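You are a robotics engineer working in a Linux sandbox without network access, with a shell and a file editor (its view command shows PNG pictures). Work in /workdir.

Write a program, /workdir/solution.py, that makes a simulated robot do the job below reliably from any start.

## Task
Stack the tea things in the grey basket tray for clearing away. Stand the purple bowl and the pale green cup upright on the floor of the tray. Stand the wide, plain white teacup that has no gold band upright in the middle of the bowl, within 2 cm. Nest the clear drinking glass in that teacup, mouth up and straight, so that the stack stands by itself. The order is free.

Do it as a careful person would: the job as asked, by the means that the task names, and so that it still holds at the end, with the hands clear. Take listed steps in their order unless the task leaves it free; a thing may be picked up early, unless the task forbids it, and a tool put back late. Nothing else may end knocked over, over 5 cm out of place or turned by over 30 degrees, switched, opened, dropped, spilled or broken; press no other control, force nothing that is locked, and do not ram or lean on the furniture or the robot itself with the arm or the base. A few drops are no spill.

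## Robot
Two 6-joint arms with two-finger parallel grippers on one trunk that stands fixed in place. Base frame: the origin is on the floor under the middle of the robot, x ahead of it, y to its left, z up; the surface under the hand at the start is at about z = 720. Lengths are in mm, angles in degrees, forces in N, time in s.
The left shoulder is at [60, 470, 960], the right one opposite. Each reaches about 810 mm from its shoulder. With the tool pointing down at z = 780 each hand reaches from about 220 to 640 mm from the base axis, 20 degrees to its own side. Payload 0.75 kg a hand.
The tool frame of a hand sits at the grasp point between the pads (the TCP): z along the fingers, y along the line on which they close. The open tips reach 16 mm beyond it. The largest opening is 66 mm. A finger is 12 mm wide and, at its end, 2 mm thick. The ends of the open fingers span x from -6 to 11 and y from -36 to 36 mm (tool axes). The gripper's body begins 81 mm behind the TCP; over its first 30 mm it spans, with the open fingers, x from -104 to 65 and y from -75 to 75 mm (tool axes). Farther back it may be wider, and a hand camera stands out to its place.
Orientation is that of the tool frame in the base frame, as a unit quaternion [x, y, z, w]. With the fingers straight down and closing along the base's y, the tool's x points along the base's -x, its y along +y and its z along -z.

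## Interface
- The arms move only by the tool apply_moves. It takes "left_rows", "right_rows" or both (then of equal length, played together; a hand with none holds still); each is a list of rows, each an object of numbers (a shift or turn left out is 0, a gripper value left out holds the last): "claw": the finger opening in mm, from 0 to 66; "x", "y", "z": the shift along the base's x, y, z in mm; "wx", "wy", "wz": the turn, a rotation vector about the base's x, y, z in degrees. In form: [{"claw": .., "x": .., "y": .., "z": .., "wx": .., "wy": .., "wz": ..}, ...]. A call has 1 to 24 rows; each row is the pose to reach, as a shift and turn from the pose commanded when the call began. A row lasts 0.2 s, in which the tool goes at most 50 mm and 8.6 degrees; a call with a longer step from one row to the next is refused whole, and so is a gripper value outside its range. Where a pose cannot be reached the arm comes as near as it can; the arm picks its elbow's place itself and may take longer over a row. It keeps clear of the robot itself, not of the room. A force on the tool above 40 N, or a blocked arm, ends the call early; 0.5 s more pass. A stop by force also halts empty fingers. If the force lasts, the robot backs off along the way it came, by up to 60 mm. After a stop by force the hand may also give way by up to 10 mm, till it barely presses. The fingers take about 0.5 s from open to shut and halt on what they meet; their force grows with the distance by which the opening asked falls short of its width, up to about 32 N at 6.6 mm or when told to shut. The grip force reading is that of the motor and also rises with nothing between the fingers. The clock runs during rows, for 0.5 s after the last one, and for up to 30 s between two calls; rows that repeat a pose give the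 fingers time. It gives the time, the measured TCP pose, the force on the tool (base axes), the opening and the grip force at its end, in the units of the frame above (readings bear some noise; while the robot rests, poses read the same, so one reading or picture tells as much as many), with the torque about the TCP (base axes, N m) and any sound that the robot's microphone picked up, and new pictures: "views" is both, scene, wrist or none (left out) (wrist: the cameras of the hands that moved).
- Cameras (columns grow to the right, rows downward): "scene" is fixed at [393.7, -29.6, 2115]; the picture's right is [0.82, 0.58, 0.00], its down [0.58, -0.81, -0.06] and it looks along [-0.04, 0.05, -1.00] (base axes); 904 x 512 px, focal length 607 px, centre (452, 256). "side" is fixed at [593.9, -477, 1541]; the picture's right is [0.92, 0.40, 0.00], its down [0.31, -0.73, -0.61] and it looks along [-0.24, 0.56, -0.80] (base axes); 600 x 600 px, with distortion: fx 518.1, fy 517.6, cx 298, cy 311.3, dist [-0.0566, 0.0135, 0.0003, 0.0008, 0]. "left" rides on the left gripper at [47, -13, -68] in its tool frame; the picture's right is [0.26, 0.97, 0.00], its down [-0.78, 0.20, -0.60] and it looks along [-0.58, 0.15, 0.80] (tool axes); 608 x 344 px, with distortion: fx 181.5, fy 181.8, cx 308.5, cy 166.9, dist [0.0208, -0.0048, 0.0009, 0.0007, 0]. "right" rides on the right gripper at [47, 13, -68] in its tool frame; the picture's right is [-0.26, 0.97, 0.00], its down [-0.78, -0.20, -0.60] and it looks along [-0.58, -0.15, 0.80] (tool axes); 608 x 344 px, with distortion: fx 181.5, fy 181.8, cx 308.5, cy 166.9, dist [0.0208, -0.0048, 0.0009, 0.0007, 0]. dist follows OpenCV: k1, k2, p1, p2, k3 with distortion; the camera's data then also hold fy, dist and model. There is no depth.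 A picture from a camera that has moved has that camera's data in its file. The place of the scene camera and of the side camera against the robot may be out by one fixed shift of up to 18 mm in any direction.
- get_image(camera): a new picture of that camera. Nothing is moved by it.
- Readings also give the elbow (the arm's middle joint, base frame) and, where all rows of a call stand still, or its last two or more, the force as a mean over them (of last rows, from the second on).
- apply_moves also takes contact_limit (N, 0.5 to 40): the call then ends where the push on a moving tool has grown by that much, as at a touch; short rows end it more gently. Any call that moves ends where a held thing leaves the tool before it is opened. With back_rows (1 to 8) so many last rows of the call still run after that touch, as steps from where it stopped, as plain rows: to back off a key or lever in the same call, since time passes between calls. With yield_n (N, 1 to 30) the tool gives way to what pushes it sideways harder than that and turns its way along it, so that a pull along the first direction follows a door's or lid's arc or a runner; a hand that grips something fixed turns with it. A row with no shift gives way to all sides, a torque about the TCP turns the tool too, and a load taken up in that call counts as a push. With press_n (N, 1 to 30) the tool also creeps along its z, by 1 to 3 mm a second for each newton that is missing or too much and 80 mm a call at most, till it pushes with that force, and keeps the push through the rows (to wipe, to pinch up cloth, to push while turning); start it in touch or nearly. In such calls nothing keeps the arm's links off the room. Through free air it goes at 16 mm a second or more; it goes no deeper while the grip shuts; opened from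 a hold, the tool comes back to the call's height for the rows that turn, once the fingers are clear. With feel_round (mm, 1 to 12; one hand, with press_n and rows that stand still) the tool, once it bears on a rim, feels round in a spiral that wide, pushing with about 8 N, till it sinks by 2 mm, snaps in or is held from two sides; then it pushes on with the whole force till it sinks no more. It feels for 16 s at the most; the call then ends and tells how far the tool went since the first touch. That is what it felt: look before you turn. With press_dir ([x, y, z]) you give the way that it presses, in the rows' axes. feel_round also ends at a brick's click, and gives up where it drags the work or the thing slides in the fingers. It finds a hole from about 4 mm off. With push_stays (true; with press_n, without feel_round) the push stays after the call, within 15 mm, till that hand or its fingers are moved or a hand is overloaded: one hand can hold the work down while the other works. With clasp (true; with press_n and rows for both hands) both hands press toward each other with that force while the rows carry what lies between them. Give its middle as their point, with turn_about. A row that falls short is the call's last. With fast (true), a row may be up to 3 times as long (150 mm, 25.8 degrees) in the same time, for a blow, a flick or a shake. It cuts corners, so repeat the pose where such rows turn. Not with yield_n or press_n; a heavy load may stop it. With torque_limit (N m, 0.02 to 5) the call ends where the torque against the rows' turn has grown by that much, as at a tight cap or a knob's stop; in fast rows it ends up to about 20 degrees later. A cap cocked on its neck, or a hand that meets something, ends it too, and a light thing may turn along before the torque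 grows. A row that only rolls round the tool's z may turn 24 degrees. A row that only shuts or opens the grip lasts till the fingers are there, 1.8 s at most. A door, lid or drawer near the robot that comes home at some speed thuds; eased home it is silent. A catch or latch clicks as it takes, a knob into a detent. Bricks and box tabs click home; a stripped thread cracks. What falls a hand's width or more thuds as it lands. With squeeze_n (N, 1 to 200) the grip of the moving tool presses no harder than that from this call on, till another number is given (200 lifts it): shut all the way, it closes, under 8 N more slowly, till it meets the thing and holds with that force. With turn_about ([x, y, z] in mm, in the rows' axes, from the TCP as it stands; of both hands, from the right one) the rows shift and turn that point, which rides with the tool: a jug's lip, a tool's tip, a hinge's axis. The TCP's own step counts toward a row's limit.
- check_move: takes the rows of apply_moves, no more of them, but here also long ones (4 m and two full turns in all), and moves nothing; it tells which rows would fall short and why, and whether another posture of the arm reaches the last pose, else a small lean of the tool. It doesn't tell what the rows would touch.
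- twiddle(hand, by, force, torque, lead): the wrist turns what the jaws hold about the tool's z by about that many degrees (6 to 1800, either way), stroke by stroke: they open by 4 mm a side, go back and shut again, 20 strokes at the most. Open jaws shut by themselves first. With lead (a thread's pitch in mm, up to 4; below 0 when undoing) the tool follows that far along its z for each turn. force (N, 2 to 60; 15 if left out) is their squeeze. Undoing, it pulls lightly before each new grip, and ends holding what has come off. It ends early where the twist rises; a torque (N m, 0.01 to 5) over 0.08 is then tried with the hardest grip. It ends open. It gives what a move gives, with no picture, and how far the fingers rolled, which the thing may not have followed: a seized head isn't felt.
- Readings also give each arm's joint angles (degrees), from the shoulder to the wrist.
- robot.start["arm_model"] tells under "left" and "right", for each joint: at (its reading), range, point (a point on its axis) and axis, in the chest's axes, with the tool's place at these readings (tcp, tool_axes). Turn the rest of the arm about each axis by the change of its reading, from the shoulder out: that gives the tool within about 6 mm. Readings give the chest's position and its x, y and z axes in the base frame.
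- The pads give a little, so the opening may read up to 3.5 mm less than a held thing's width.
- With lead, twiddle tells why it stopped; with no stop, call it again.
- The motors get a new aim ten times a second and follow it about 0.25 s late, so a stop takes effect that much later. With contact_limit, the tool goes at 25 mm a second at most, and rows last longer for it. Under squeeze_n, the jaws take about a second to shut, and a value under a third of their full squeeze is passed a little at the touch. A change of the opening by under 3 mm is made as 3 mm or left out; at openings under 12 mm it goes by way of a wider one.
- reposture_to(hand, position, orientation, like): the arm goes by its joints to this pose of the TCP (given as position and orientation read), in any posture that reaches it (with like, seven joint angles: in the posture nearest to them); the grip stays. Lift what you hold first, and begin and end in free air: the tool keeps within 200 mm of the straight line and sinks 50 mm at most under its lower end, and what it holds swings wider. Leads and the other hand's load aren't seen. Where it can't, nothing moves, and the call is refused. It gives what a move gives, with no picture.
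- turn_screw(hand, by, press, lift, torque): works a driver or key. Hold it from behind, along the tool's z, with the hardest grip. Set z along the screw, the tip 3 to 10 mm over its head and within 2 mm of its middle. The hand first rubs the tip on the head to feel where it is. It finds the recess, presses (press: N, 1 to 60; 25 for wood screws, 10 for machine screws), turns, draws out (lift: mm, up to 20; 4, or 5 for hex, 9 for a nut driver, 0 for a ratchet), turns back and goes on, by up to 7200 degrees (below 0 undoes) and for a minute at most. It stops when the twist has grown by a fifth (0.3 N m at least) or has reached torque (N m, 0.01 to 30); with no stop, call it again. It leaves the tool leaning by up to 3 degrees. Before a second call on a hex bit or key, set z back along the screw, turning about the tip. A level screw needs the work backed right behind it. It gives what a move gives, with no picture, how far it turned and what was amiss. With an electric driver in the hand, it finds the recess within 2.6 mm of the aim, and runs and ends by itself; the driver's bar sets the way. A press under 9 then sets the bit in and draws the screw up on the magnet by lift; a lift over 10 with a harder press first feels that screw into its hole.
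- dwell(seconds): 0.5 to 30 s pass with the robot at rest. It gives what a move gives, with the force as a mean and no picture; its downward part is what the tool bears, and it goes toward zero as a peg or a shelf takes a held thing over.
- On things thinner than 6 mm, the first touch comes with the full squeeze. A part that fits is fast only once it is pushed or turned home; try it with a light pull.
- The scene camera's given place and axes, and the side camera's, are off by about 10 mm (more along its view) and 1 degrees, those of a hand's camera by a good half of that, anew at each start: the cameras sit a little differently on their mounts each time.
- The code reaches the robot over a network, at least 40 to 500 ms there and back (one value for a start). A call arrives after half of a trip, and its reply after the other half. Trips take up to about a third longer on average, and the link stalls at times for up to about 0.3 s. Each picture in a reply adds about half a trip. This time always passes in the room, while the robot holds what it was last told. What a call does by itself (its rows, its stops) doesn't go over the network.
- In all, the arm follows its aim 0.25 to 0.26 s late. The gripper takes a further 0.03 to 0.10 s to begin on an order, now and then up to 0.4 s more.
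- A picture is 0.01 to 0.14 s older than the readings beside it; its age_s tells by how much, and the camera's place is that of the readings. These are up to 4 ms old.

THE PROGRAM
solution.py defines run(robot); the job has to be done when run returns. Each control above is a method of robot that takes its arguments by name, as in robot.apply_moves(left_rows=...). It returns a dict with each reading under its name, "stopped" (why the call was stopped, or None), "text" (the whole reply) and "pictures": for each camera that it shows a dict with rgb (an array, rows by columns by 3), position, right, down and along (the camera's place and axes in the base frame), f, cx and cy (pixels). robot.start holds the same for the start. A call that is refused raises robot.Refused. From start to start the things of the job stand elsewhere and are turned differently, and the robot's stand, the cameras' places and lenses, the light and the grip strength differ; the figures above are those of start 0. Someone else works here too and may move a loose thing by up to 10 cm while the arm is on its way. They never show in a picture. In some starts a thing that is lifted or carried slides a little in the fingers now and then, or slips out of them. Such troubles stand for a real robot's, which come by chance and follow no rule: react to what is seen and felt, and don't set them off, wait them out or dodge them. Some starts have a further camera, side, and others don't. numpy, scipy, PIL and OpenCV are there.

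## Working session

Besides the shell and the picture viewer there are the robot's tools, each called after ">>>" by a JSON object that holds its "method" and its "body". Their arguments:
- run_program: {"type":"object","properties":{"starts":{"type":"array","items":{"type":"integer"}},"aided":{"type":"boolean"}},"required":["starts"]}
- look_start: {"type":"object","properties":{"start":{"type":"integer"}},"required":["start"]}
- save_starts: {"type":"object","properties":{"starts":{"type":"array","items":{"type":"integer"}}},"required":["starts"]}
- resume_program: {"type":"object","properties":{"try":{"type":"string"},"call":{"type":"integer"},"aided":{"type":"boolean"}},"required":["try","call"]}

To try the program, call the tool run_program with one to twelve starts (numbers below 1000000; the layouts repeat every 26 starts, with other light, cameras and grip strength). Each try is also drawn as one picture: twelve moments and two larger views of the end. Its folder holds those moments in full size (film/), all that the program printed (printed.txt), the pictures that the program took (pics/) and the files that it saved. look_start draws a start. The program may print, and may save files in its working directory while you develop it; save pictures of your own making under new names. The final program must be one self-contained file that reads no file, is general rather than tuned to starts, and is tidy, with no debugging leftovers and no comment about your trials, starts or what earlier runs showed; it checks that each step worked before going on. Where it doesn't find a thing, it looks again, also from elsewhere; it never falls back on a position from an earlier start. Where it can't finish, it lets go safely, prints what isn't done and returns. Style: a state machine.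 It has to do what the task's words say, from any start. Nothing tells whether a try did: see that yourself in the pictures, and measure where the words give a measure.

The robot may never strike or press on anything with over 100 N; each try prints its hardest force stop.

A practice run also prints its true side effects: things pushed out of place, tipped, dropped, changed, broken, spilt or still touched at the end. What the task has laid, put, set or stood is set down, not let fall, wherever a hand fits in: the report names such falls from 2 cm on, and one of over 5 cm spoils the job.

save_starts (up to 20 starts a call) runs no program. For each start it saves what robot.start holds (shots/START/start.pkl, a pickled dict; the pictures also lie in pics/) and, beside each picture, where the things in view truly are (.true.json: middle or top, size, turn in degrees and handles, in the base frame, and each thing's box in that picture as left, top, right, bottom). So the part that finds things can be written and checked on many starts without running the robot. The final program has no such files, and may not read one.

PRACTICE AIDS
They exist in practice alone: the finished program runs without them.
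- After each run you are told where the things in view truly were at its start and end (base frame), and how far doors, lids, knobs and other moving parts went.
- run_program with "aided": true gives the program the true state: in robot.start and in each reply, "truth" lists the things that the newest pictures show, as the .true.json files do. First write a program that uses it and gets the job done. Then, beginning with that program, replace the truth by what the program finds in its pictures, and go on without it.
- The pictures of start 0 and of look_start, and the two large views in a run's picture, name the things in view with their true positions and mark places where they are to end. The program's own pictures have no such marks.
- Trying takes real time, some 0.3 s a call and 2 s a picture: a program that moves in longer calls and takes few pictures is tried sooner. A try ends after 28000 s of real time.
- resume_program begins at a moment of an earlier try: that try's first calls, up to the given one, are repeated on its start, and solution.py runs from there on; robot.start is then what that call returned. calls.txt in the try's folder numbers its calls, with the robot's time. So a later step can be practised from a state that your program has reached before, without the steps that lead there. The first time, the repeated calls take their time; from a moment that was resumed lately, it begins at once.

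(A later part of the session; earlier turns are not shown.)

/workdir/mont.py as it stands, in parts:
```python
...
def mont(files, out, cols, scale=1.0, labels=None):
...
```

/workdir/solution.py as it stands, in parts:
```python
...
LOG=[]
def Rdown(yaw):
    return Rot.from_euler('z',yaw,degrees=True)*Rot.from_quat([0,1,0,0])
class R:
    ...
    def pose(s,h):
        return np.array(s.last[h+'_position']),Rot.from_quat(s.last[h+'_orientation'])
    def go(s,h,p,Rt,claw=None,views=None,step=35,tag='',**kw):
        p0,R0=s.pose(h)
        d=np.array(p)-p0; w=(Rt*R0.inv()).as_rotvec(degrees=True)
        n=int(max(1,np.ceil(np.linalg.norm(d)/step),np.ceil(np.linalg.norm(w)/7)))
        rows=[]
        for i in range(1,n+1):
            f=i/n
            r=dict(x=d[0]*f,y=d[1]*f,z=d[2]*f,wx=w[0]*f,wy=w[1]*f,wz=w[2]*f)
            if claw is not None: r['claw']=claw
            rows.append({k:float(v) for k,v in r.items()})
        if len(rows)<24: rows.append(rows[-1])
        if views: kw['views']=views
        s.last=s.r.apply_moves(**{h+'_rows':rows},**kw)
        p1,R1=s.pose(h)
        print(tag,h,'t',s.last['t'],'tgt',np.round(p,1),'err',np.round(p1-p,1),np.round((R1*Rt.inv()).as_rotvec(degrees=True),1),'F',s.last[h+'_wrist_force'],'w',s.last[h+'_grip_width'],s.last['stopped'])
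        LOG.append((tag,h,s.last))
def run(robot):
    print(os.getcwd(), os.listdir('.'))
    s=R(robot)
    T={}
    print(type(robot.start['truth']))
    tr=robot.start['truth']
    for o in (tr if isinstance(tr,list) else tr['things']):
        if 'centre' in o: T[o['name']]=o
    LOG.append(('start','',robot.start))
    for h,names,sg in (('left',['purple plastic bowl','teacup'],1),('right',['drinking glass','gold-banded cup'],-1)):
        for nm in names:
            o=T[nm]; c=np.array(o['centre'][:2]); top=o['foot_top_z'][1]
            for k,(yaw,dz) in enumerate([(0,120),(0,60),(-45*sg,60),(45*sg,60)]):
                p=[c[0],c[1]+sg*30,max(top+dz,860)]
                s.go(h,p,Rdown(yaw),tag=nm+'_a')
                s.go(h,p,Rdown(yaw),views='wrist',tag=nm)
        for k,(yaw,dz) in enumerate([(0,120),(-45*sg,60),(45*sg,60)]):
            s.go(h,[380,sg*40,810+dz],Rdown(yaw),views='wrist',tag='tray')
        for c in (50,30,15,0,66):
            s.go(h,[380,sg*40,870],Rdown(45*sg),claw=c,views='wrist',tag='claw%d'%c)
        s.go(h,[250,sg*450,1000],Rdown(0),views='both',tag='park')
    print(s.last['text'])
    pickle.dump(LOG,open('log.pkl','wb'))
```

```bash
cd /workdir; ls runs/002_start1 runs/002_start1/pics | head -60; cut -c1-200 runs/002_start1/printed.txt | head -50; head -5 runs/002_start1/calls.txt | cut -c1-300
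```

```text
runs/002_start1:
calls.txt
film
film.png
log.pkl
pics
printed.txt
solution.py

runs/002_start1/pics:
000_left.json
000_left.png
000_right.json
000_right.png
000_scene.json
000_scene.png
000_side.json
000_side.png
002_left.json
002_left.png
004_left.json
004_left.png
007_left.json
007_left.png
010_left.json
010_left.png
012_left.json
012_left.png
015_left.json
015_left.png
017_left.json
017_left.png
020_left.json
020_left.png
021_left.json
021_left.png
022_left.json
022_left.png
024_left.json
024_left.png
025_left.json
025_left.png
026_left.json
026_left.png
028_left.json
028_left.png
029_left.json
029_left.png
030_left.json
030_left.png
031_left.json
031_left.png
031_scene.json
031_scene.png
033_right.json
033_right.png
035_right.json
035_right.png
038_right.json
038_right.png
/workdir/runs/002_start1 ['.link', 'solution.py', 'printed.txt', 'pics']
<class 'list'>
purple plastic bowl_a left t 1.8 tgt [329. 329. 921.] err [-2.4  0.1 -1.1] [0.1 0.6 0.1] F [10.8, -6.3, 1.0] w 66.1 None
purple plastic bowl left t 2.8 tgt [329. 329. 921.] err [-1.2  0.1 -0.8] [-0.2  0.2  0.1] F [6.0, -4.9, -1.3] w 66.1 None
purple plastic bowl_a left t 4.1 tgt [329. 329. 861.] err [3.9 0.2 9.2] [-0.5 -1.5 -0.2] F [-0.1, -0.7, 6.6] w 66.1 None
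purple plastic bowl left t 5.1 tgt [329. 329. 861.] err [-0.4  0.  -0.9] [ 0.  -0.1 -0.1] F [-0.5, 1.1, 5.7] w 66.1 None
purple plastic bowl_a left t 7.4 tgt [329. 329. 861.] err [-0.9  0.2 -1.3] [0.  0.1 0.2] F [-4.3, 0.7, 3.4] w 66.1 None
purple plastic bowl left t 8.4 tgt [329. 329. 861.] err [-1.3  0.6 -1.5] [0.2 0.3 0.2] F [-7.9, 4.2, 1.3] w 66.1 None
purple plastic bowl_a left t 11.9 tgt [329. 329. 861.] err [-1.6  0.8 -0.8] [ 0.5  0.2 -0.4] F [-10.4, 5.3, -0.6] w 66.1 None
purple plastic bowl left t 12.9 tgt [329. 329. 861.] err [-0.4  0.  -0.6] [0.2 0.1 0. ] F [-3.9, 1.1, 2.1] w 66.1 None
teacup_a left t 15.2 tgt [520. 258. 902.] err [ 0.3 -0.9 -2.6] [-0.3  0.6  0.2] F [-19.8, 7.2, -2.5] w 66.1 None
teacup left t 16.2 tgt [520. 258. 902.] err [ 1.   0.4 -2.1] [0.  0.5 0.1] F [-13.0, 5.8, -2.3] w 66.1 None
teacup_a left t 17.5 tgt [520. 258. 860.] err [ 2.  -0.1  6.5] [-0.5 -0.5  0.1] F [3.8, -1.5, 7.0] w 66.1 None
teacup left t 18.5 tgt [520. 258. 860.] err [-0.3  0.1 -1.9] [ 0.2 -0.2 -0.2] F [-7.8, 5.0, 2.5] w 66.1 None
teacup_a left t 20.8 tgt [520. 258. 860.] err [-1.1 -0.5 -2.3] [-0.2  0.2 -0. ] F [-8.7, 4.3, 0.5] w 66.1 None
teacup left t 21.8 tgt [520. 258. 860.] err [-1.2  1.  -1.8] [-0.   0.5 -0. ] F [-16.7, 7.1, -1.5] w 66.1 None
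teacup_a left t 25.4 tgt [520. 258. 860.] err [0.1 0.4 2.5] [1.3 0.3 0.1] F [-16.9, 8.0, -0.2] w 66.1 None
teacup left t 26.4 tgt [520. 258. 860.] err [ 1.2 -1.5 -0.2] [0.2 0.1 0.1] F [5.8, -3.3, 4.4] w 66.1 None
tray left t 28.9 tgt [380  40 930] err [ 5.4  5.4 -1.3] [-0.1  0.2  0.8] F [-13.2, 22.4, -4.2] w 66.1 None
tray left t 31.2 tgt [380  40 870] err [-2.8 -3.8  4.5] [-0.4  0.6 -0.7] F [2.3, -3.7, 5.2] w 66.1 None
tray left t 34.7 tgt [380  40 870] err [-1.9 -0.7 -3.4] [ 0.7  0.1 -0.6] F [-9.9, 14.5, -0.2] w 66.1 None
claw50 left t 35.8 tgt [380  40 870] err [-1.   0.4 -3.7] [ 0.7  0.1 -0.2] F [-6.5, 6.9, 0.4] w 50.2 None
claw30 left t 36.8 tgt [380  40 870] err [-0.2 -0.4 -4. ] [0.2 0.4 0.2] F [8.2, -12.1, 1.9] w 30.0 None
claw15 left t 37.9 tgt [380  40 870] err [ 0.   0.8 -5. ] [0.4 0.3 0.2] F [12.9, -16.7, 0.2] w 14.8 None
claw0 left t 39.0 tgt [380  40 870] err [ 0.1  1.  -4.9] [0.3 0.4 0.2] F [4.1, -5.3, -4.6] w 0.0 None
claw66 left t 40.1 tgt [380  40 870] err [ 0.4  0.9 -4.4] [0.4 0.2 0.1] F [14.3, -18.3, -2.7] w 65.7 None
park left t 43.6 tgt [ 250  450 1000] err [ 3.9 -4.9 23.8] [-2.9  1.8 -0.2] F [9.2, -1.5, -2.1] w 65.7 None
drinking glass_a right t 45.7 tgt [ 320. -270.  948.] err [1.5 1.  1.5] [-0.1  0.7 -0.2] F [11.7, 9.8, 1.0] w 66.1 None
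drinking glass right t 46.8 tgt [ 320. -270.  948.] err [ 0.  -0.6  0.3] [ 0.5  0.1 -0.1] F [11.1, 10.7, 1.3] w 66.1 None
drinking glass_a right t 48.0 tgt [ 320. -270.  888.] err [1.3 0.  9.2] [ 1.  -1.1 -0.2] F [1.2, 0.7, 7.4] w 66.1 None
drinking glass right t 49.0 tgt [ 320. -270.  888.] err [-0.6 -0.4  0. ] [ 0.  -0.5  0.3] F [0.9, 1.1, 6.5] w 66.1 None
drinking glass_a right t 51.3 tgt [ 320. -270.  888.] err [-1.9 -1.  -1.6] [-0.3  0.  -0.3] F [-5.5, -4.0, 0.8] w 66.1 None
drinking glass right t 52.4 tgt [ 320. -270.  888.] err [-1.5 -0.3 -1.4] [-0.3  0.4  0.3] F [-10.2, -7.7, -2.0] w 66.1 None
drinking glass_a right t 55.8 tgt [ 320. -270.  888.] err [-0.4  0.  -0.5] [-0.8  0.1  0.3] F [-9.5, -6.7, -1.4] w 66.1 None
drinking glass right t 56.9 tgt [ 320. -270.  888.] err [ 0.  -0.1 -0.4] [-0.5  0.3 -0. ] F [-4.9, -2.7, 1.1] w 66.1 None
gold-banded cup_a right t 59.1 tgt [ 435. -284.  910.] err [ 0.1  0.6 -0.5] [ 0.6  0.3 -0.3] F [-15.0, -6.0, -2.7] w 66.1 None
gold-banded cup right t 60.2 tgt [ 435. -284.  910.] err [ 0.7 -0.4 -0.3] [0.5 0.5 0. ] F [-11.6, -5.9, -2.5] w 66.1 None
gold-banded cup_a right t 61.5 tgt [ 435. -284.  860.] err [3.2 0.6 5.2] [ 0.5 -0.3 -0.1] F [3.8, 1.3, 6.7] w 66.1 None
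gold-banded cup right t 62.5 tgt [ 435. -284.  860.] err [-0.4 -0.3 -0.8] [-0.1 -0.3  0.3] F [0.1, 0.6, 4.0] w 66.1 None
gold-banded cup_a right t 64.8 tgt [ 435. -284.  860.] err [-2.7  0.5 -2.9] [-0.3  0.4 -0.1] F [-6.2, -3.1, 2.2] w 66.1 None
gold-banded cup right t 65.8 tgt [ 435. -284.  860.] err [-1.9  0.2 -2.5] [-0.1  0.3  0. ] F [-12.6, -5.8, -1.5] w 66.1 None
gold-banded cup_a right t 69.3 tgt [ 435. -284.  860.] err [ 1.  -1.8  1.3] [-1.3  0.4 -0.3] F [-12.9, -7.2, -0.8] w 66.1 None
gold-banded cup right t 70.3 tgt [ 435. -284.  860.] err [2.4 2.3 0.1] [ 0.2 -0.2  0.4] F [6.1, 4.9, 2.9] w 66.1 None
tray right t 72.8 tgt [380 -40 930] err [ 0.5 -2.3 -2.4] [-0.2  0.2 -0.6] F [-15.6, -21.5, -5.1] w 66.1 None
tray right t 75.1 tgt [380 -40 870] err [0.2 1.3 4.5] [0.3 0.7 0. ] F [-1.1, -1.4, 4.4] w 66.1 None
tray right t 78.5 tgt [380 -40 870] err [-0.9 -2.5 -4.4] [-1.4 -0.   0.4] F [-14.0, -19.3, -1.7] w 66.1 None
claw50 right t 79.6 tgt [380 -40 870] err [-1.3  0.6 -4.7] [-0.7  0.2  0.1] F [-1.4, -1.1, 0.1] w 50.2 None
claw30 right t 80.7 tgt [380 -40 870] err [ 0.   0.8 -4.7] [-0.2  0.3 -0.2] F [8.5, 13.8, 0.7] w 30.0 None
claw15 right t 81.8 tgt [380 -40 870] err [-0.4  0.  -7.2] [-0.1  0.6 -0.2] F [14.8, 21.1, -1.4] w 14.8 None
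claw0 right t 82.9 tgt [380 -40 870] err [ 0.1 -1.4 -3.3] [-0.3  0.2 -0. ] F [14.6, 20.0, -1.4] w 0.0 None
1 1.8 s apply_moves
2 2.8 s apply_moves
3 4.1 s apply_moves
4 5.1 s apply_moves
5 7.4 s apply_moves
```

View /workdir/runs/002_start1/film.png

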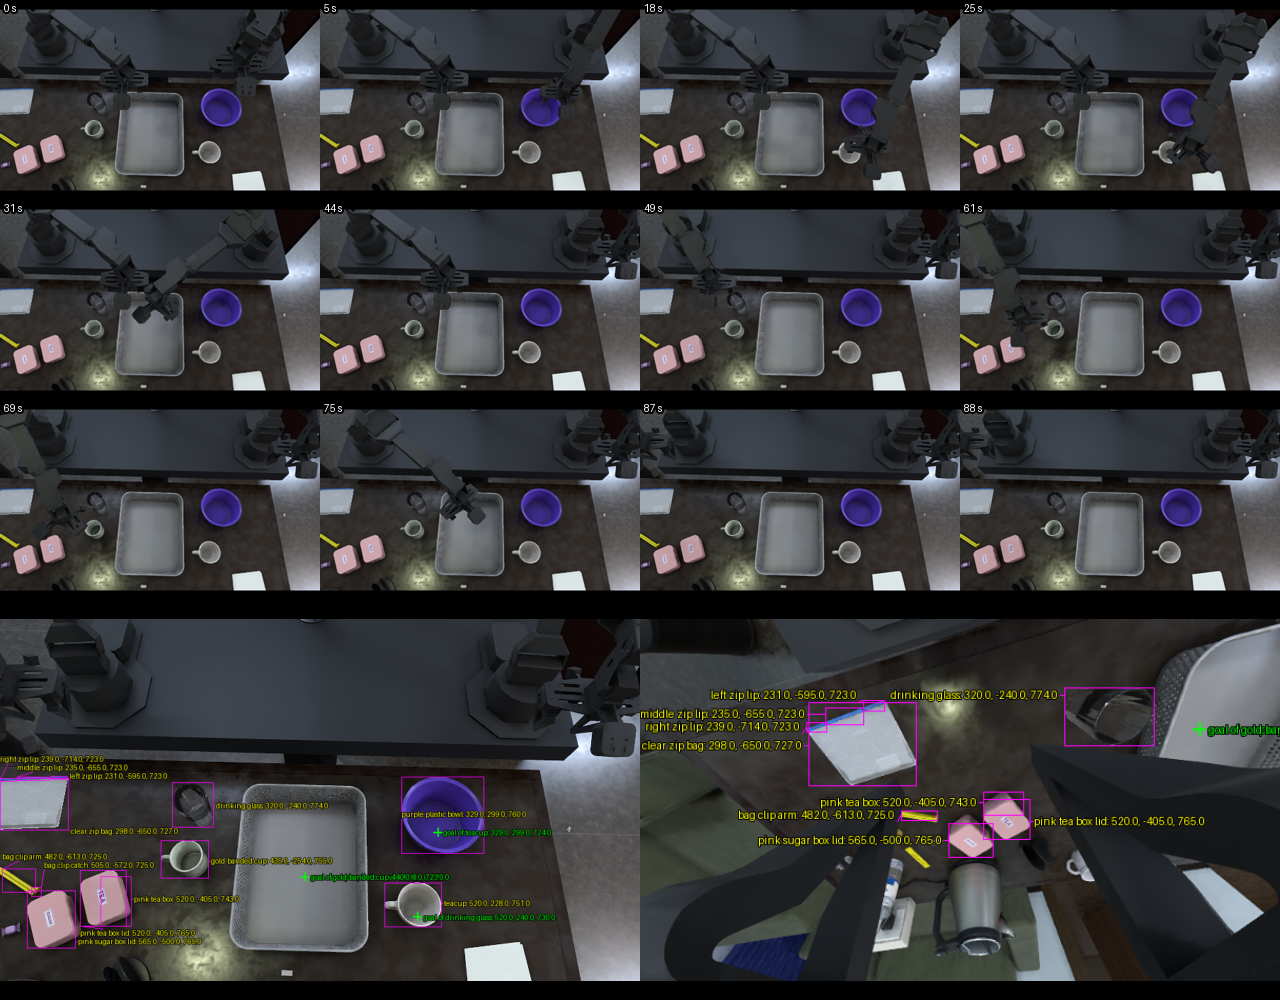

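```bash
cd /workdir; cat > geo.py <<'E'
import numpy as np, cv2
from scipy.spatial.transform import Rotation as Rot
class Cam:
    def __init__(s,p):
        s.p=np.array(p['position'],float); R=np.array([p['right'],p['down'],p['along']],float).T
        u,_,vt=np.linalg.svd(R); s.R=u@vt
        s.fx=p['f']; s.fy=p.get('fy',p['f']); s.cx=p['cx']; s.cy=p['cy']
        s.d=np.array(p.get('dist',[0]*5),float); s.rgb=p.get('rgb')
    def pc(s,q):
        z=np.maximum(q[...,2],1e-3); x=q[...,0]/z; y=q[...,1]/z; r2=np.minimum(x*x+y*y,5); k1,k2,p1,p2,k3=s.d
        g=1+k1*r2+k2*r2*r2
        return np.stack([s.fx*(x*g+2*p1*x*y+p2*(r2+2*x*x))+s.cx, s.fy*(y*g+p1*(r2+2*y*y)+2*p2*x*y)+s.cy],-1)
    def proj(s,P): return s.pc((np.asarray(P,float)-s.p)@s.R)
def circ(c,r,z,n=90):
    a=np.linspace(0,2*np.pi,n,endpoint=False)
    return np.c_[c[0]+r*np.cos(a),c[1]+r*np.sin(a),np.full(n,z)]
def rrect(c,yaw,a,b,r,z,n=160):
    P=[]
    for k,(sx,sy) in enumerate([(1,1),(-1,1),(-1,-1),(1,-1)]):
        for t in np.linspace(0,np.pi/2,8): P.append([sx*(a-r)+r*np.cos(t+k*np.pi/2),sy*(b-r)+r*np.sin(t+k*np.pi/2)])
    P=np.array(P+P[:1]); s=np.r_[0,np.cumsum(np.linalg.norm(np.diff(P,axis=0),axis=1))]
    t=np.linspace(0,s[-1],n,endpoint=False); Q=np.c_[np.interp(t,s,P[:,0]),np.interp(t,s,P[:,1])]
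    y=np.radians(yaw); Q=Q@np.array([[np.cos(y),np.sin(y)],[-np.sin(y),np.cos(y)]])
    return np.c_[Q+np.array(c[:2]),np.full(n,z)]
def truth_curves(tr):
    out={}
    for o in tr:
        n=o['name']
        if 'centre' not in o: continue
        c=np.array(o['centre'][:2]); y=np.radians(o.get('yaw',0)); u=np.array([np.cos(y),np.sin(y)])
        if n=='purple plastic bowl': out['bowl']=circ(c,87,o['foot_top_z'][1])
        if n=='teacup': out['teacup']=circ(c-12.5*u,43,o['foot_top_z'][1])
        if n=='gold-banded cup': out['cup']=circ(c-14.5*u,33,o['foot_top_z'][1])
        if n=='drinking glass': out['glass']=circ(c,35.5,o['foot_top_z'][1])
        if n=='grey basket tray': out['tray']=rrect(c,o['yaw'],135.5,176,35,789)
    return out
def draw(cam,curves,scale=1,gamma=1):
    im=cv2.cvtColor(cam.rgb,cv2.COLOR_RGB2BGR)
    if gamma!=1: im=((im/255.)**gamma*255).astype(np.uint8)
    if scale!=1: im=cv2.resize(im,None,fx=scale,fy=scale,interpolation=cv2.INTER_CUBIC)
    for P in curves:
        for u,v in cam.proj(P):
            if abs(u)<5000 and abs(v)<5000: cv2.circle(im,(int((u+.5)*scale),int((v+.5)*scale)),1,(0,0,255),-1)
    return im
E
python3 - <<'E'
import pickle
from geo import *; from mont import mont
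L=pickle.load(open('runs/002_start1/log.pkl','rb'))
C=truth_curves(L[0][2]['truth'])
ims=[]
for tag,h,r in L[1:]:
    if h in r.get('pictures',{}): ims.append(draw(Cam(r['pictures'][h]),C.values(),gamma=0.7))
print(len(ims))
mont([ims[i] for i in (1,2,3,5,6,7,18,19,20,22,23,24)],'v/a.png',3)
mont([ims[i] for i in (8,9,10,11,13,14)],'v/b.png',3)
E
```

```text
34
```

View /workdir/v/a.png

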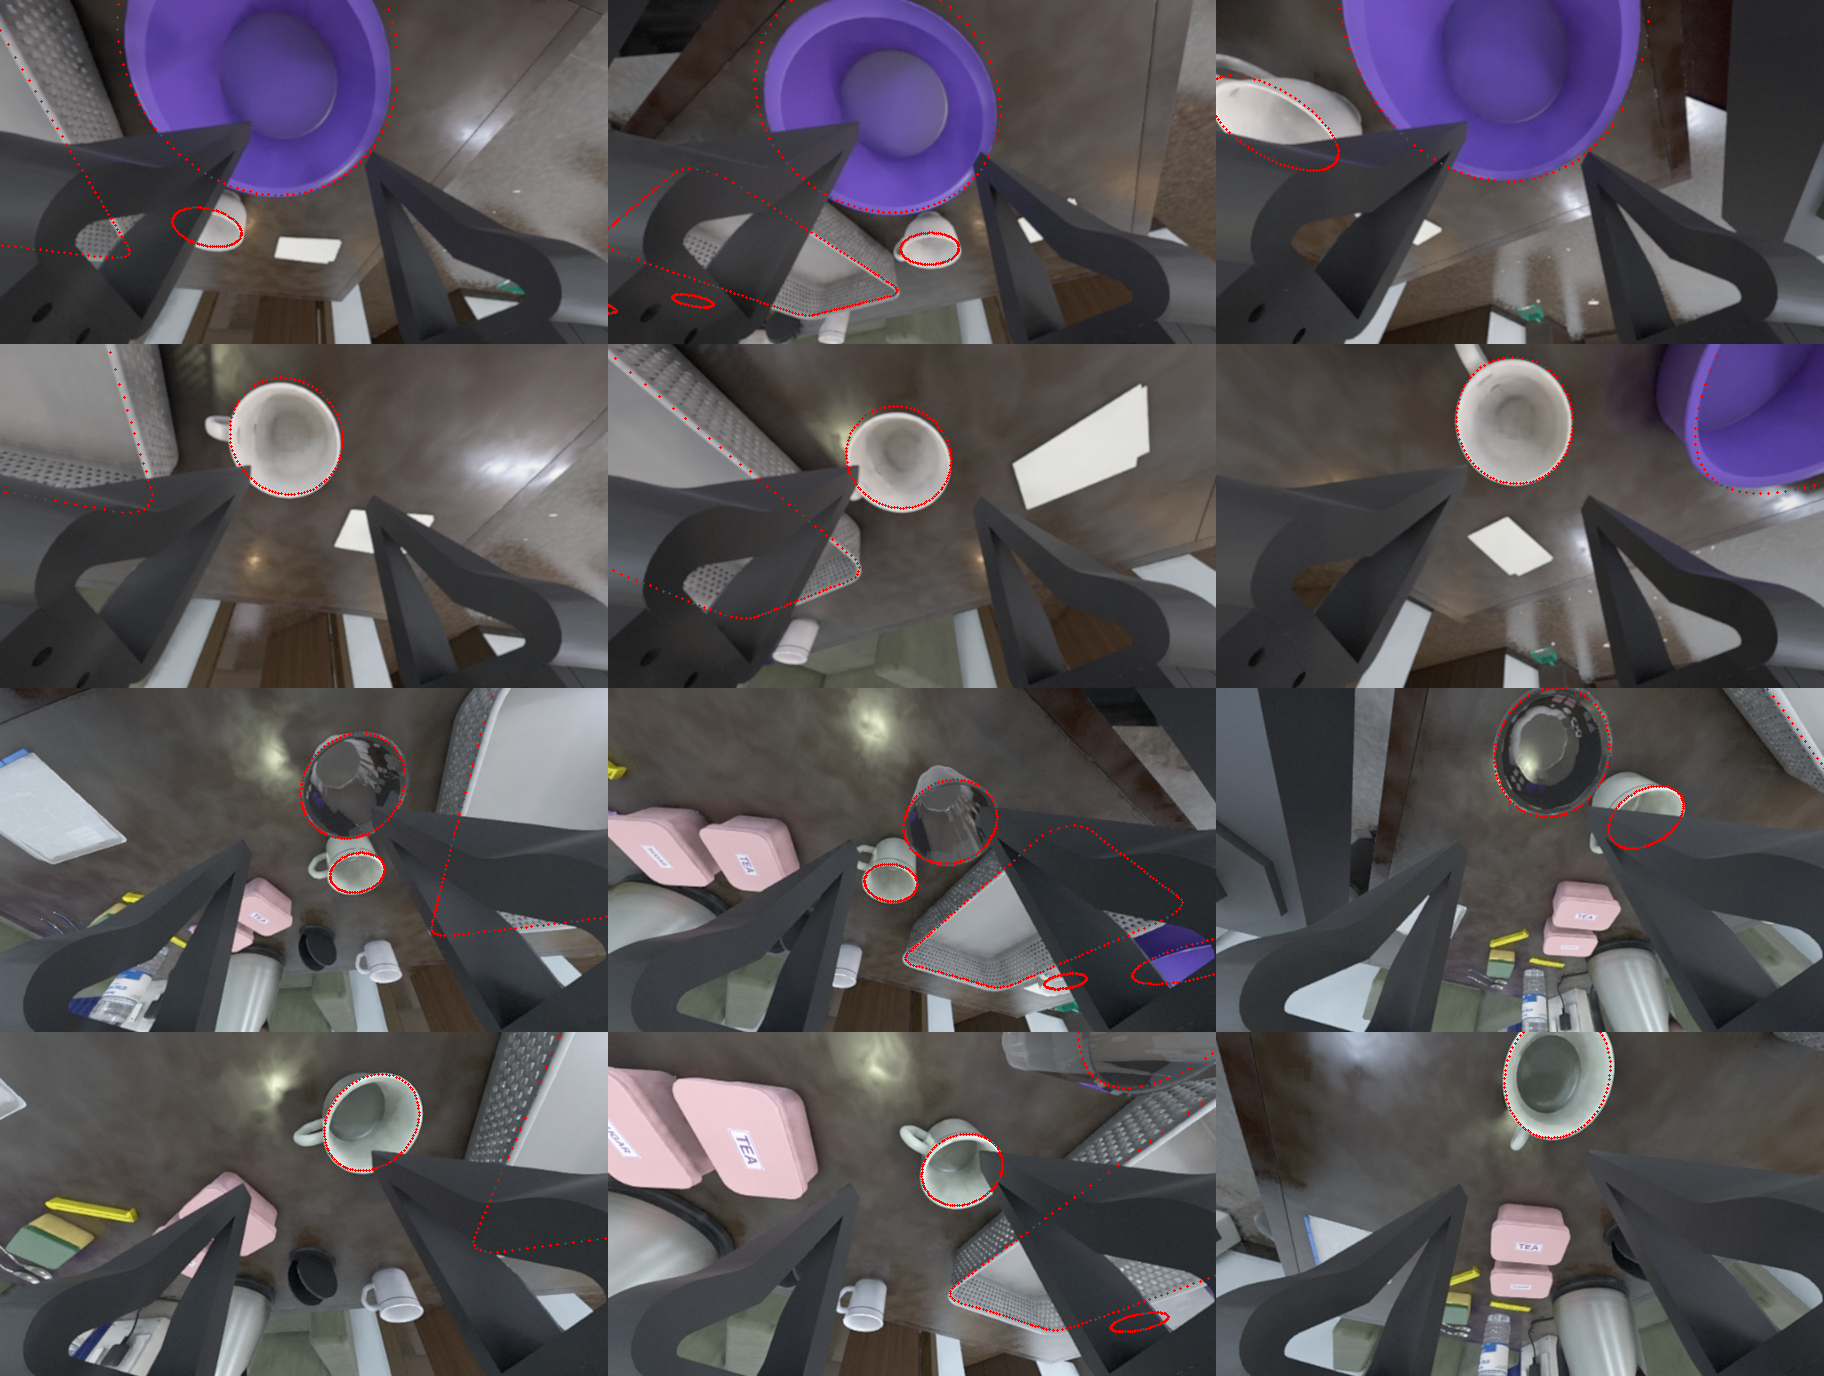

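View /workdir/v/b.png

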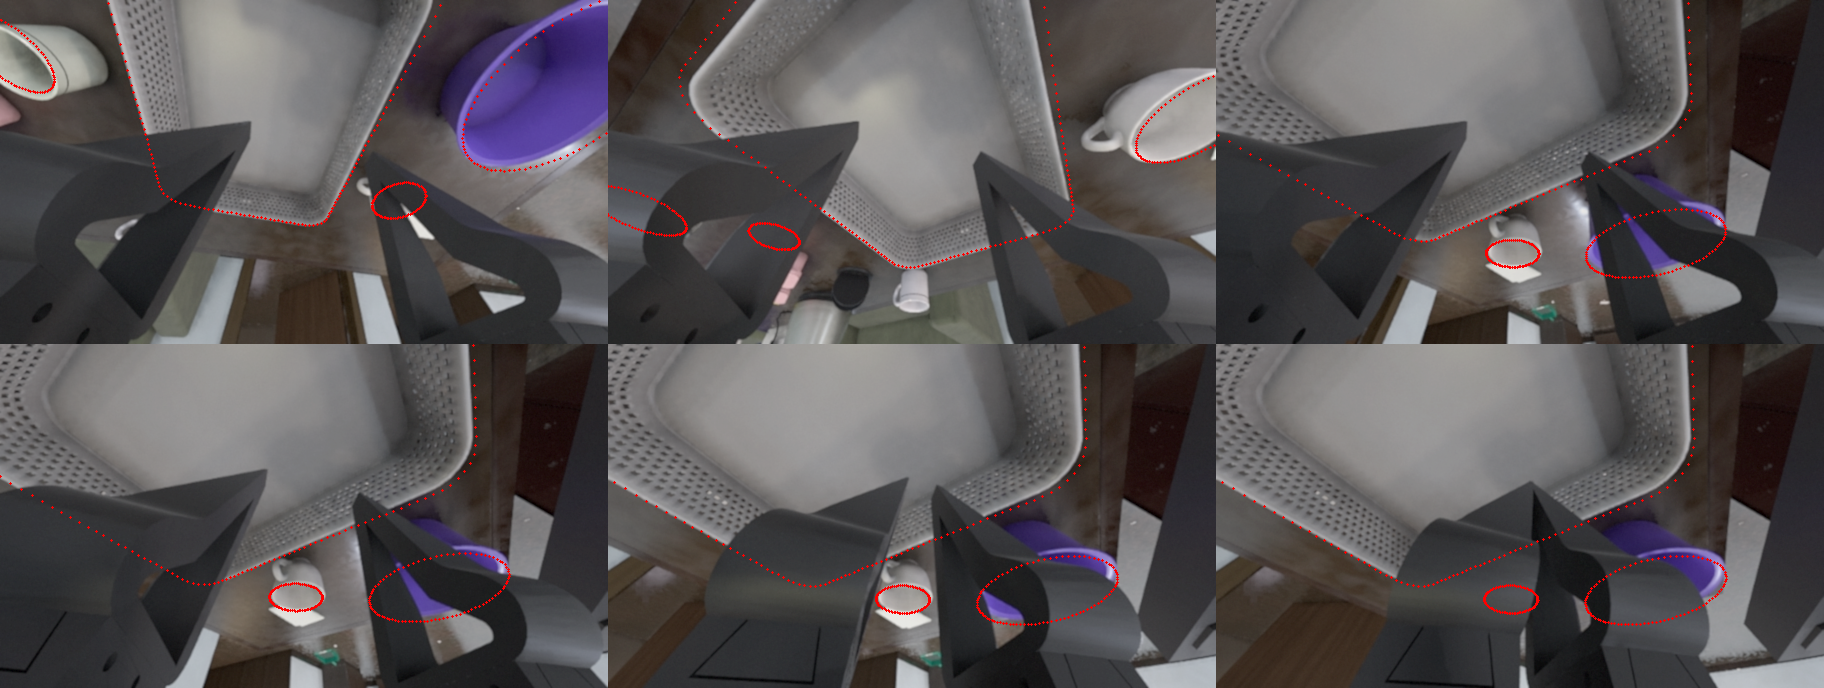

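```bash
cd /workdir; cat >> geo.py <<'E'
import json,pickle,os
def load_shot(s):
    d=pickle.load(open(f'/workdir/shots/{s}/start.pkl','rb')); tr=[];names=set()
    for c in d['pictures']:
        for o in json.load(open(f'/workdir/shots/{s}/pics/000_{c}.true.json'))['things']:
            if 'centre' in o and o['name'] not in names: names.add(o['name']); tr.append(o)
    return d,tr
E
python3 - <<'E'
from geo import *; from mont import mont
ims=[];lab=[]
for s in (0,2,3,4,5,7):
    d,tr=load_shot(s); C=truth_curves(tr)
    for h in ('left','right'):
        ims.append(draw(Cam(d['pictures'][h]),C.values(),gamma=0.7)[:250]); lab.append(f'{s}{h}')
mont(ims,'v/a.png',3,labels=lab)
E
```

```text
(no output)
```

View /workdir/v/a.png

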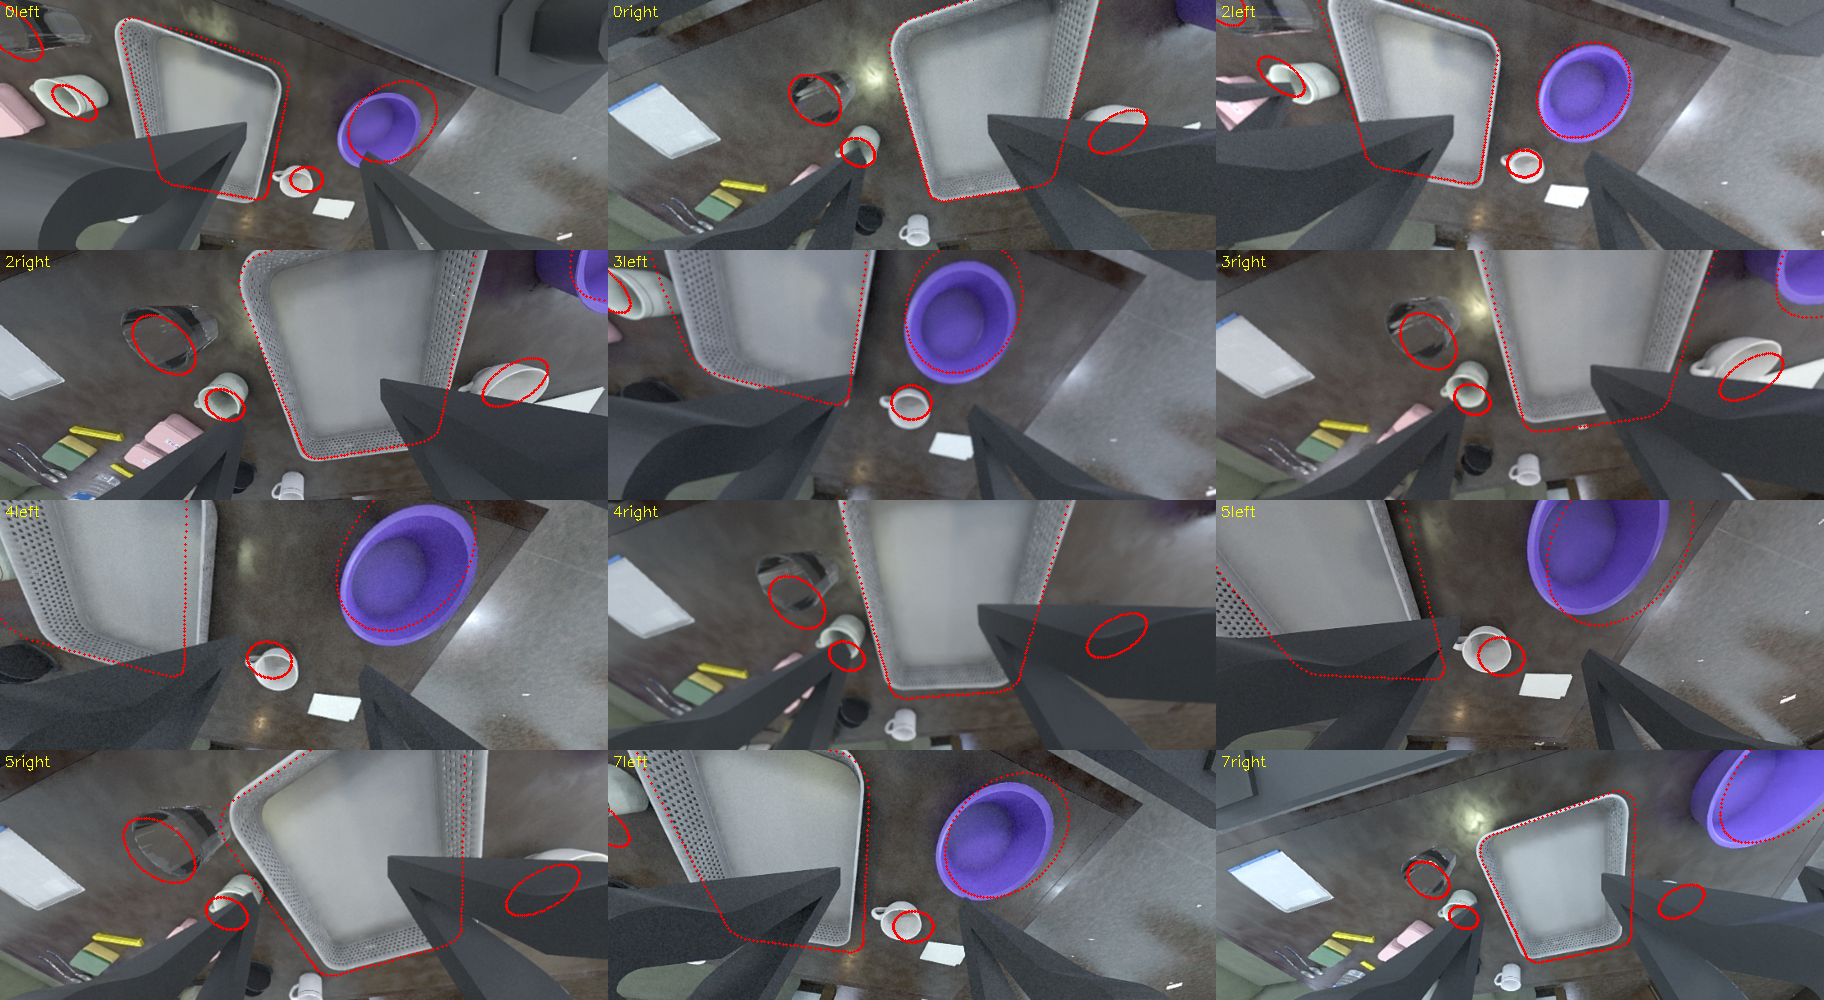

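```bash
cd /workdir; python3 - <<'E'
s=open('solution.py').read()
head=s[:s.index('def run(robot):')]
head=head.replace("        print(tag,h,'t'","        if 0: print(tag,h,'t'")
open('exp_head.py','w').write(head)
open('solution.py','w').write(head+'''
def run(robot):
    s=R(robot)
    T={o['name']:o for o in robot.start['truth'] if 'centre' in o}
    LOG.append(('start','',robot.start))
    rng=np.random.default_rng(int(abs(robot.start['left_position'][0])*10))
    for h,sg in (('left',1),('right',-1)):
        s.go(h,[270,sg*450,1020],Rdown(0),tag='park')
    s.go('right',[270,-450,1020],Rdown(0),views='both',tag='park')
    for h,names,sg in (('left',['purple plastic bowl','teacup'],1),('right',['drinking glass','gold-banded cup'],-1)):
        for k in range(12):
            p=[rng.uniform(300,480),sg*rng.uniform(20,260),rng.uniform(900,1020)]
            yaw=rng.uniform(-90,90)-sg*30
            tilt=Rot.from_rotvec([rng.uniform(-15,15),rng.uniform(-15,15),0],degrees=True)
            p0,R0=s.pose(h)
            if (tilt*Rdown(yaw)*R0.inv()).magnitude()>2.5: s.go(h,p0,Rdown(-sg*30),tag='mid')
            s.go(h,p,tilt*Rdown(yaw),views='wrist',tag='rnd')
        s.go(h,[400,sg*60,900],Rdown(0),views='wrist',tag='tray')
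        for c in (45,25,10):
            s.go(h,[400,sg*60,900],Rdown(0),claw=c,views='wrist',tag='claw%d'%c)
        for nm in names:
            o=T[nm]; c=np.array(o['centre'][:2]); top=o['foot_top_z'][1]
            s.go(h,[c[0],c[1],900],Rdown(0),claw=66,tag='over')
            for k,(dx,dy) in enumerate([(20,0),(90 if c[0]<450 else 40,sg*40),(0,sg*110),(0,-sg*110)]):
                s.go(h,[c[0]+dx,c[1]+dy,875],Rdown(0),views='wrist',tag=nm)
        s.go(h,[300,sg*300,960],Rdown(0),tag='up')
        s.go(h,[270,sg*450,1020],Rdown(0),tag='park')
    pickle.dump(LOG,open('log.pkl','wb'))
''')
E
```

```text
(no output)
```

>>> {"method": "run_program", "body": {"starts": [0,3,4,5,7], "aided": true}}

```text
start 0: the program ran to its end; ended at 134 s after 59 calls; force stops 0; side effects: none; picture: runs/003_start0/film.png
truly, at the start (base frame, mm): purple plastic bowl middle [323.0, 320.0, 760.0], turned -24.0 degrees; grey basket tray top [441.0, -38.0, 723.0], turned -91.0 degrees; gold-banded cup middle [435.0, -304.0, 755.0], turned -90.0 degrees; teacup middle [520.0, 178.0, 751.0], turned -90.0 degrees; purple tub top [323.0, 320.0, 724.0], turned -24.0 degrees; drinking glass middle [320.0, -290.0, 774.0], turned -90.0 degrees; teacup top [520.0, 190.0, 727.0], turned -90.0 degrees; grey basket tray middle [441.0, -38.0, 754.0], turned -91.0 degrees
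truly, at the end (base frame, mm): purple plastic bowl middle [323.0, 320.0, 760.0], turned -24.0 degrees; grey basket tray top [441.0, -38.0, 723.0], turned -91.0 degrees; gold-banded cup middle [435.0, -304.0, 755.0], turned -90.0 degrees; teacup middle [520.0, 178.0, 751.0], turned -90.0 degrees; purple tub top [323.0, 320.0, 724.0], turned -24.0 degrees; drinking glass middle [320.0, -290.0, 774.0], turned -90.0 degrees; teacup top [520.0, 190.0, 727.0], turned -90.0 degrees; pink tea box lid middle [520.0, -455.0, 765.0], turned 25.0 degrees; left zip lip middle [231.0, -645.0, 723.0], turned -86.0 degrees; pink tea box middle [520.0, -455.0, 743.0], turned 25.0 degrees; clear zip bag middle [298.0, -700.0, 727.0]; middle zip lip middle [235.0, -705.0, 723.0], turned -86.0 degrees; pink sugar box lid middle [565.0, -550.0, 765.0], turned 28.0 degrees; bag clip arm middle [482.0, -664.0, 725.0], turned to 0.0 degrees (shut 0.0, open 70.0); pink sugar box middle [565.0, -550.0, 743.0], turned 28.0 degrees; yellow bag clip middle [483.0, -669.0, 725.0], turned 62.0 degrees
truly, parts that move: bag clip catch turns from 0 (shut) to 35 (open) degrees: -0 at the start, -0 to -0 on the way, -0 at the end; bag clip arm turns from 0 (shut) to 70 (open) degrees: 0 at the start, 0 to 0 on the way, 0 at the end

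start 3: the program ran to its end; ended at 154 s after 61 calls; force stops 0; side effects: none; picture: runs/003_start3/film.png
truly, at the start (base frame, mm): purple plastic bowl middle [340.0, 277.0, 760.0], turned -121.0 degrees; grey basket tray top [376.0, -15.0, 723.0], turned -94.0 degrees; gold-banded cup middle [435.0, -254.0, 755.0], turned -90.0 degrees; teacup middle [520.0, 228.0, 751.0], turned -90.0 degrees; purple tub top [340.0, 277.0, 724.0], turned -121.0 degrees; drinking glass middle [320.0, -240.0, 774.0], turned -90.0 degrees; teacup top [520.0, 240.0, 727.0], turned -90.0 degrees; grey basket tray middle [376.0, -15.0, 754.0], turned -94.0 degrees; pink tea box lid middle [520.0, -405.0, 765.0], turned 25.0 degrees; small paper scrap middle [654.0, -23.0, 721.0], its own corners [[649.0, -12.0, 721.0], [649.0, -34.0, 721.0], [659.0, -34.0, 721.0], [659.0, -12.0, 720.0]], 100% lying open; pink tea box middle [520.0, -405.0, 743.0], turned 25.0 degrees
truly, at the end (base frame, mm): purple plastic bowl middle [340.0, 277.0, 760.0], turned -121.0 degrees; grey basket tray top [376.0, -15.0, 723.0], turned -94.0 degrees; gold-banded cup middle [435.0, -254.0, 755.0], turned -90.0 degrees; teacup middle [520.0, 228.0, 751.0], turned -90.0 degrees; purple tub top [340.0, 277.0, 724.0], turned -121.0 degrees; drinking glass middle [320.0, -240.0, 774.0], turned -90.0 degrees; teacup top [520.0, 240.0, 727.0], turned -90.0 degrees; left zip lip middle [231.0, -595.0, 723.0], turned -86.0 degrees; clear zip bag middle [298.0, -650.0, 727.0]; pink tea box lid middle [520.0, -405.0, 765.0], turned 25.0 degrees; middle zip lip middle [235.0, -655.0, 723.0], turned -86.0 degrees; pink tea box middle [520.0, -405.0, 743.0], turned 25.0 degrees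; pink sugar box lid middle [565.0, -500.0, 765.0], turned 28.0 degrees; right zip lip middle [239.0, -714.0, 723.0], turned -86.0 degrees; bag clip arm middle [482.0, -614.0, 725.0], turned to 0.0 degrees (shut 0.0, open 70.0); yellow bag clip middle [483.0, -619.0, 725.0], turned 62.0 degrees
truly, parts that move: bag clip catch turns from 0 (shut) to 35 (open) degrees: -0 at the start, -0 to -0 on the way, -0 at the end; bag clip arm turns from 0 (shut) to 70 (open) degrees: 0 at the start, 0 to 0 on the way, 0 at the end; kettle lid turns from 0 (shut) to 82 (open) degrees: -0 at the start, -0 to -0 on the way, -0 at the end

start 4: the program ran to its end; ended at 123 s after 59 calls; force stops 0; side effects: none; picture: runs/003_start4/film.png
truly, at the start (base frame, mm): purple plastic bowl middle [314.0, 345.0, 760.0], turned -143.0 degrees; grey basket tray top [413.0, -83.0, 723.0], turned 82.0 degrees; gold-banded cup middle [435.0, -304.0, 755.0], turned -90.0 degrees; teacup middle [520.0, 178.0, 751.0], turned -90.0 degrees; purple tub top [314.0, 345.0, 724.0], turned -143.0 degrees; drinking glass middle [320.0, -290.0, 774.0], turned -90.0 degrees; teacup top [520.0, 190.0, 727.0], turned -90.0 degrees; grey basket tray middle [413.0, -83.0, 754.0], turned 82.0 degrees; paper napkin middle [627.0, 353.0, 725.0], its own corners [[582.0, 407.0, 724.0], [599.0, 290.0, 725.0], [672.0, 300.0, 725.0], [656.0, 417.0, 725.0]], 100% lying open; paper napkin middle [630.0, 357.0, 724.0], its own corners [[587.0, 411.0, 724.0], [599.0, 294.0, 724.0], [673.0, 302.0, 724.0], [661.0, 419.0, 724.0]], 100% lying open; paper napkin middle [636.0, 349.0, 724.0], its own corners [[600.0, 408.0, 724.0], [599.0, 290.0, 724.0], [673.0, 290.0, 724.0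], [673.0, 408.0, 724.0]], 100% lying open; small paper scrap middle [654.0, -73.0, 721.0], its own corners [[649.0, -62.0, 721.0], [649.0, -84.0, 721.0], [659.0, -84.0, 721.0], [659.0, -62.0, 720.0]], 100% lying open
truly, at the end (base frame, mm): purple plastic bowl middle [314.0, 345.0, 760.0], turned -143.0 degrees; grey basket tray top [413.0, -83.0, 723.0], turned 82.0 degrees; gold-banded cup middle [435.0, -304.0, 755.0], turned -90.0 degrees; teacup middle [520.0, 178.0, 751.0], turned -90.0 degrees; purple tub top [314.0, 345.0, 724.0], turned -143.0 degrees; drinking glass middle [255.0, -259.0, 774.0], turned -90.0 degrees; teacup top [520.0, 190.0, 727.0], turned -90.0 degrees; pink tea box lid middle [520.0, -455.0, 765.0], turned 25.0 degrees; left zip lip middle [231.0, -645.0, 723.0], turned -86.0 degrees; pink tea box middle [520.0, -455.0, 743.0], turned 25.0 degrees; clear zip bag middle [298.0, -700.0, 727.0]; middle zip lip middle [235.0, -705.0, 723.0], turned -86.0 degrees; pink sugar box lid middle [565.0, -550.0, 765.0], turned 28.0 degrees; bag clip arm middle [482.0, -664.0, 725.0], turned to 0.0 degrees (shut 0.0, open 70.0); pink sugar box middle [565.0, -550.0, 743.0], turned 28.0 degrees; yellow bag clip middle [483.0, -669.0, 725.0], turned 62.0 degrees
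truly, parts that move: bag clip catch turns from 0 (shut) to 35 (open) degrees: -0 at the start, -0 to -0 on the way, -0 at the end; bag clip arm turns from 0 (shut) to 70 (open) degrees: 0 at the start, 0 to 0 on the way, 0 at the end

start 5: the program ran to its end; ended at 164 s after 61 calls; force stops 0; side effects: none; picture: runs/003_start5/film.png
truly, at the start (base frame, mm): purple plastic bowl middle [324.0, 354.0, 760.0], turned 135.0 degrees; grey basket tray top [448.0, -22.0, 723.0], turned -79.0 degrees; gold-banded cup middle [435.0, -254.0, 755.0], turned -90.0 degrees; teacup middle [520.0, 228.0, 751.0], turned -90.0 degrees; purple tub top [324.0, 354.0, 724.0], turned 135.0 degrees; drinking glass middle [320.0, -240.0, 774.0], turned -90.0 degrees; teacup top [520.0, 240.0, 727.0], turned -90.0 degrees; grey basket tray middle [448.0, -22.0, 754.0], turned -79.0 degrees; small paper scrap middle [654.0, -23.0, 721.0], its own corners [[649.0, -12.0, 721.0], [649.0, -34.0, 721.0], [659.0, -34.0, 721.0], [659.0, -12.0, 720.0]], 100% lying open; paper napkin middle [627.0, 403.0, 725.0], its own corners [[582.0, 457.0, 724.0], [599.0, 340.0, 725.0], [672.0, 350.0, 725.0], [656.0, 467.0, 725.0]], 100% lying open; paper napkin middle [630.0, 407.0, 724.0], its own corners [[587.0, 461.0, 724.0], [599.0, 344.0, 724.0], [673.0, 352.0, 724.0], [661.0, 469.0, 724.0]], 100% lying open; paper napkin middle [636.0, 399.0, 724.0], its own corners [[600.0, 458.0, 724.0], [599.0, 340.0, 724.0], [673.0, 340.0, 724.0], [674.0, 458.0, 724.0]], 100% lying open; pink tea box lid middle [520.0, -405.0, 765.0], turned 25.0 degrees; pink tea box middle [520.0, -405.0, 743.0], turned 25.0 degrees
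truly, at the end (base frame, mm): purple plastic bowl middle [324.0, 354.0, 760.0], turned 135.0 degrees; grey basket tray top [448.0, -22.0, 723.0], turned -79.0 degrees; gold-banded cup middle [435.0, -254.0, 755.0], turned -90.0 degrees; teacup middle [520.0, 228.0, 751.0], turned -90.0 degrees; purple tub top [324.0, 354.0, 724.0], turned 135.0 degrees; drinking glass middle [320.0, -240.0, 774.0], turned -90.0 degrees; teacup top [520.0, 240.0, 727.0], turned -90.0 degrees; left zip lip middle [231.0, -595.0, 723.0], turned -86.0 degrees; clear zip bag middle [298.0, -650.0, 727.0]; pink tea box lid middle [520.0, -405.0, 765.0], turned 25.0 degrees; middle zip lip middle [235.0, -655.0, 723.0], turned -86.0 degrees; pink tea box middle [520.0, -405.0, 743.0], turned 25.0 degrees; pink sugar box lid middle [565.0, -500.0, 765.0], turned 28.0 degrees; bag clip catch middle [505.0, -572.0, 725.0], turned to -0.0 degrees (shut 0.0, open 35.0); bag clip arm middle [482.0, -614.0, 725.0], turned to 0.0 degrees (shut 0.0, open 70.0); right zip lip middle [239.0, -714.0, 723.0], turned -86.0 degrees
truly, parts that move: bag clip catch turns from 0 (shut) to 35 (open) degrees: -0 at the start, -0 to -0 on the way, -0 at the end; bag clip arm turns from 0 (shut) to 70 (open) degrees: 0 at the start, 0 to 0 on the way, 0 at the end

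start 7: the program ran to its end; ended at 142 s after 60 calls; force stops 0; side effects: none; picture: runs/003_start7/film.png
truly, at the start (base frame, mm): purple plastic bowl middle [319.0, 280.0, 760.0], turned -168.0 degrees; grey basket tray top [453.0, -52.0, 723.0], turned 93.0 degrees; gold-banded cup middle [435.0, -304.0, 755.0], turned -90.0 degrees; teacup middle [520.0, 178.0, 751.0], turned -90.0 degrees; purple tub top [319.0, 280.0, 724.0], turned -168.0 degrees; drinking glass middle [320.0, -290.0, 774.0], turned -90.0 degrees; teacup top [520.0, 190.0, 727.0], turned -90.0 degrees; grey basket tray middle [453.0, -52.0, 754.0], turned 93.0 degrees
truly, at the end (base frame, mm): purple plastic bowl middle [319.0, 280.0, 760.0], turned -168.0 degrees; grey basket tray top [453.0, -52.0, 723.0], turned 93.0 degrees; gold-banded cup middle [435.0, -304.0, 755.0], turned -90.0 degrees; teacup middle [520.0, 178.0, 751.0], turned -90.0 degrees; purple tub top [319.0, 280.0, 724.0], turned -168.0 degrees; drinking glass middle [320.0, -290.0, 774.0], turned -90.0 degrees; teacup top [520.0, 190.0, 727.0], turned -90.0 degrees; pink tea box lid middle [520.0, -455.0, 765.0], turned 25.0 degrees; left zip lip middle [231.0, -645.0, 723.0], turned -86.0 degrees; pink tea box middle [520.0, -455.0, 743.0], turned 25.0 degrees; clear zip bag middle [298.0, -700.0, 727.0]; middle zip lip middle [235.0, -705.0, 723.0], turned -86.0 degrees; pink sugar box lid middle [565.0, -550.0, 765.0], turned 28.0 degrees; pink sugar box middle [565.0, -550.0, 743.0], turned 28.0 degrees; right zip lip middle [239.0, -764.0, 723.0], turned -86.0 degrees
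truly, parts that move: bag clip arm turns from 0 (shut) to 70 (open) degrees: 0 at the start, 0 to 0 on the way, 0 at the end; bag clip catch turns from 0 (shut) to 35 (open) degrees: -0 at the start, -0 to -0 on the way, -0 at the end
```

```bash
ls /workdir/runs; df -h /workdir | tail -1; du -sh /workdir/runs/*
```

```text
002_start1
003_start0
003_start3
003_start4
003_start5
003_start7
/dev/vda        252G  1.7G   80G   3% /
42M	/workdir/runs/002_start1
55M	/workdir/runs/003_start0
55M	/workdir/runs/003_start3
55M	/workdir/runs/003_start4
55M	/workdir/runs/003_start5
56M	/workdir/runs/003_start7
```

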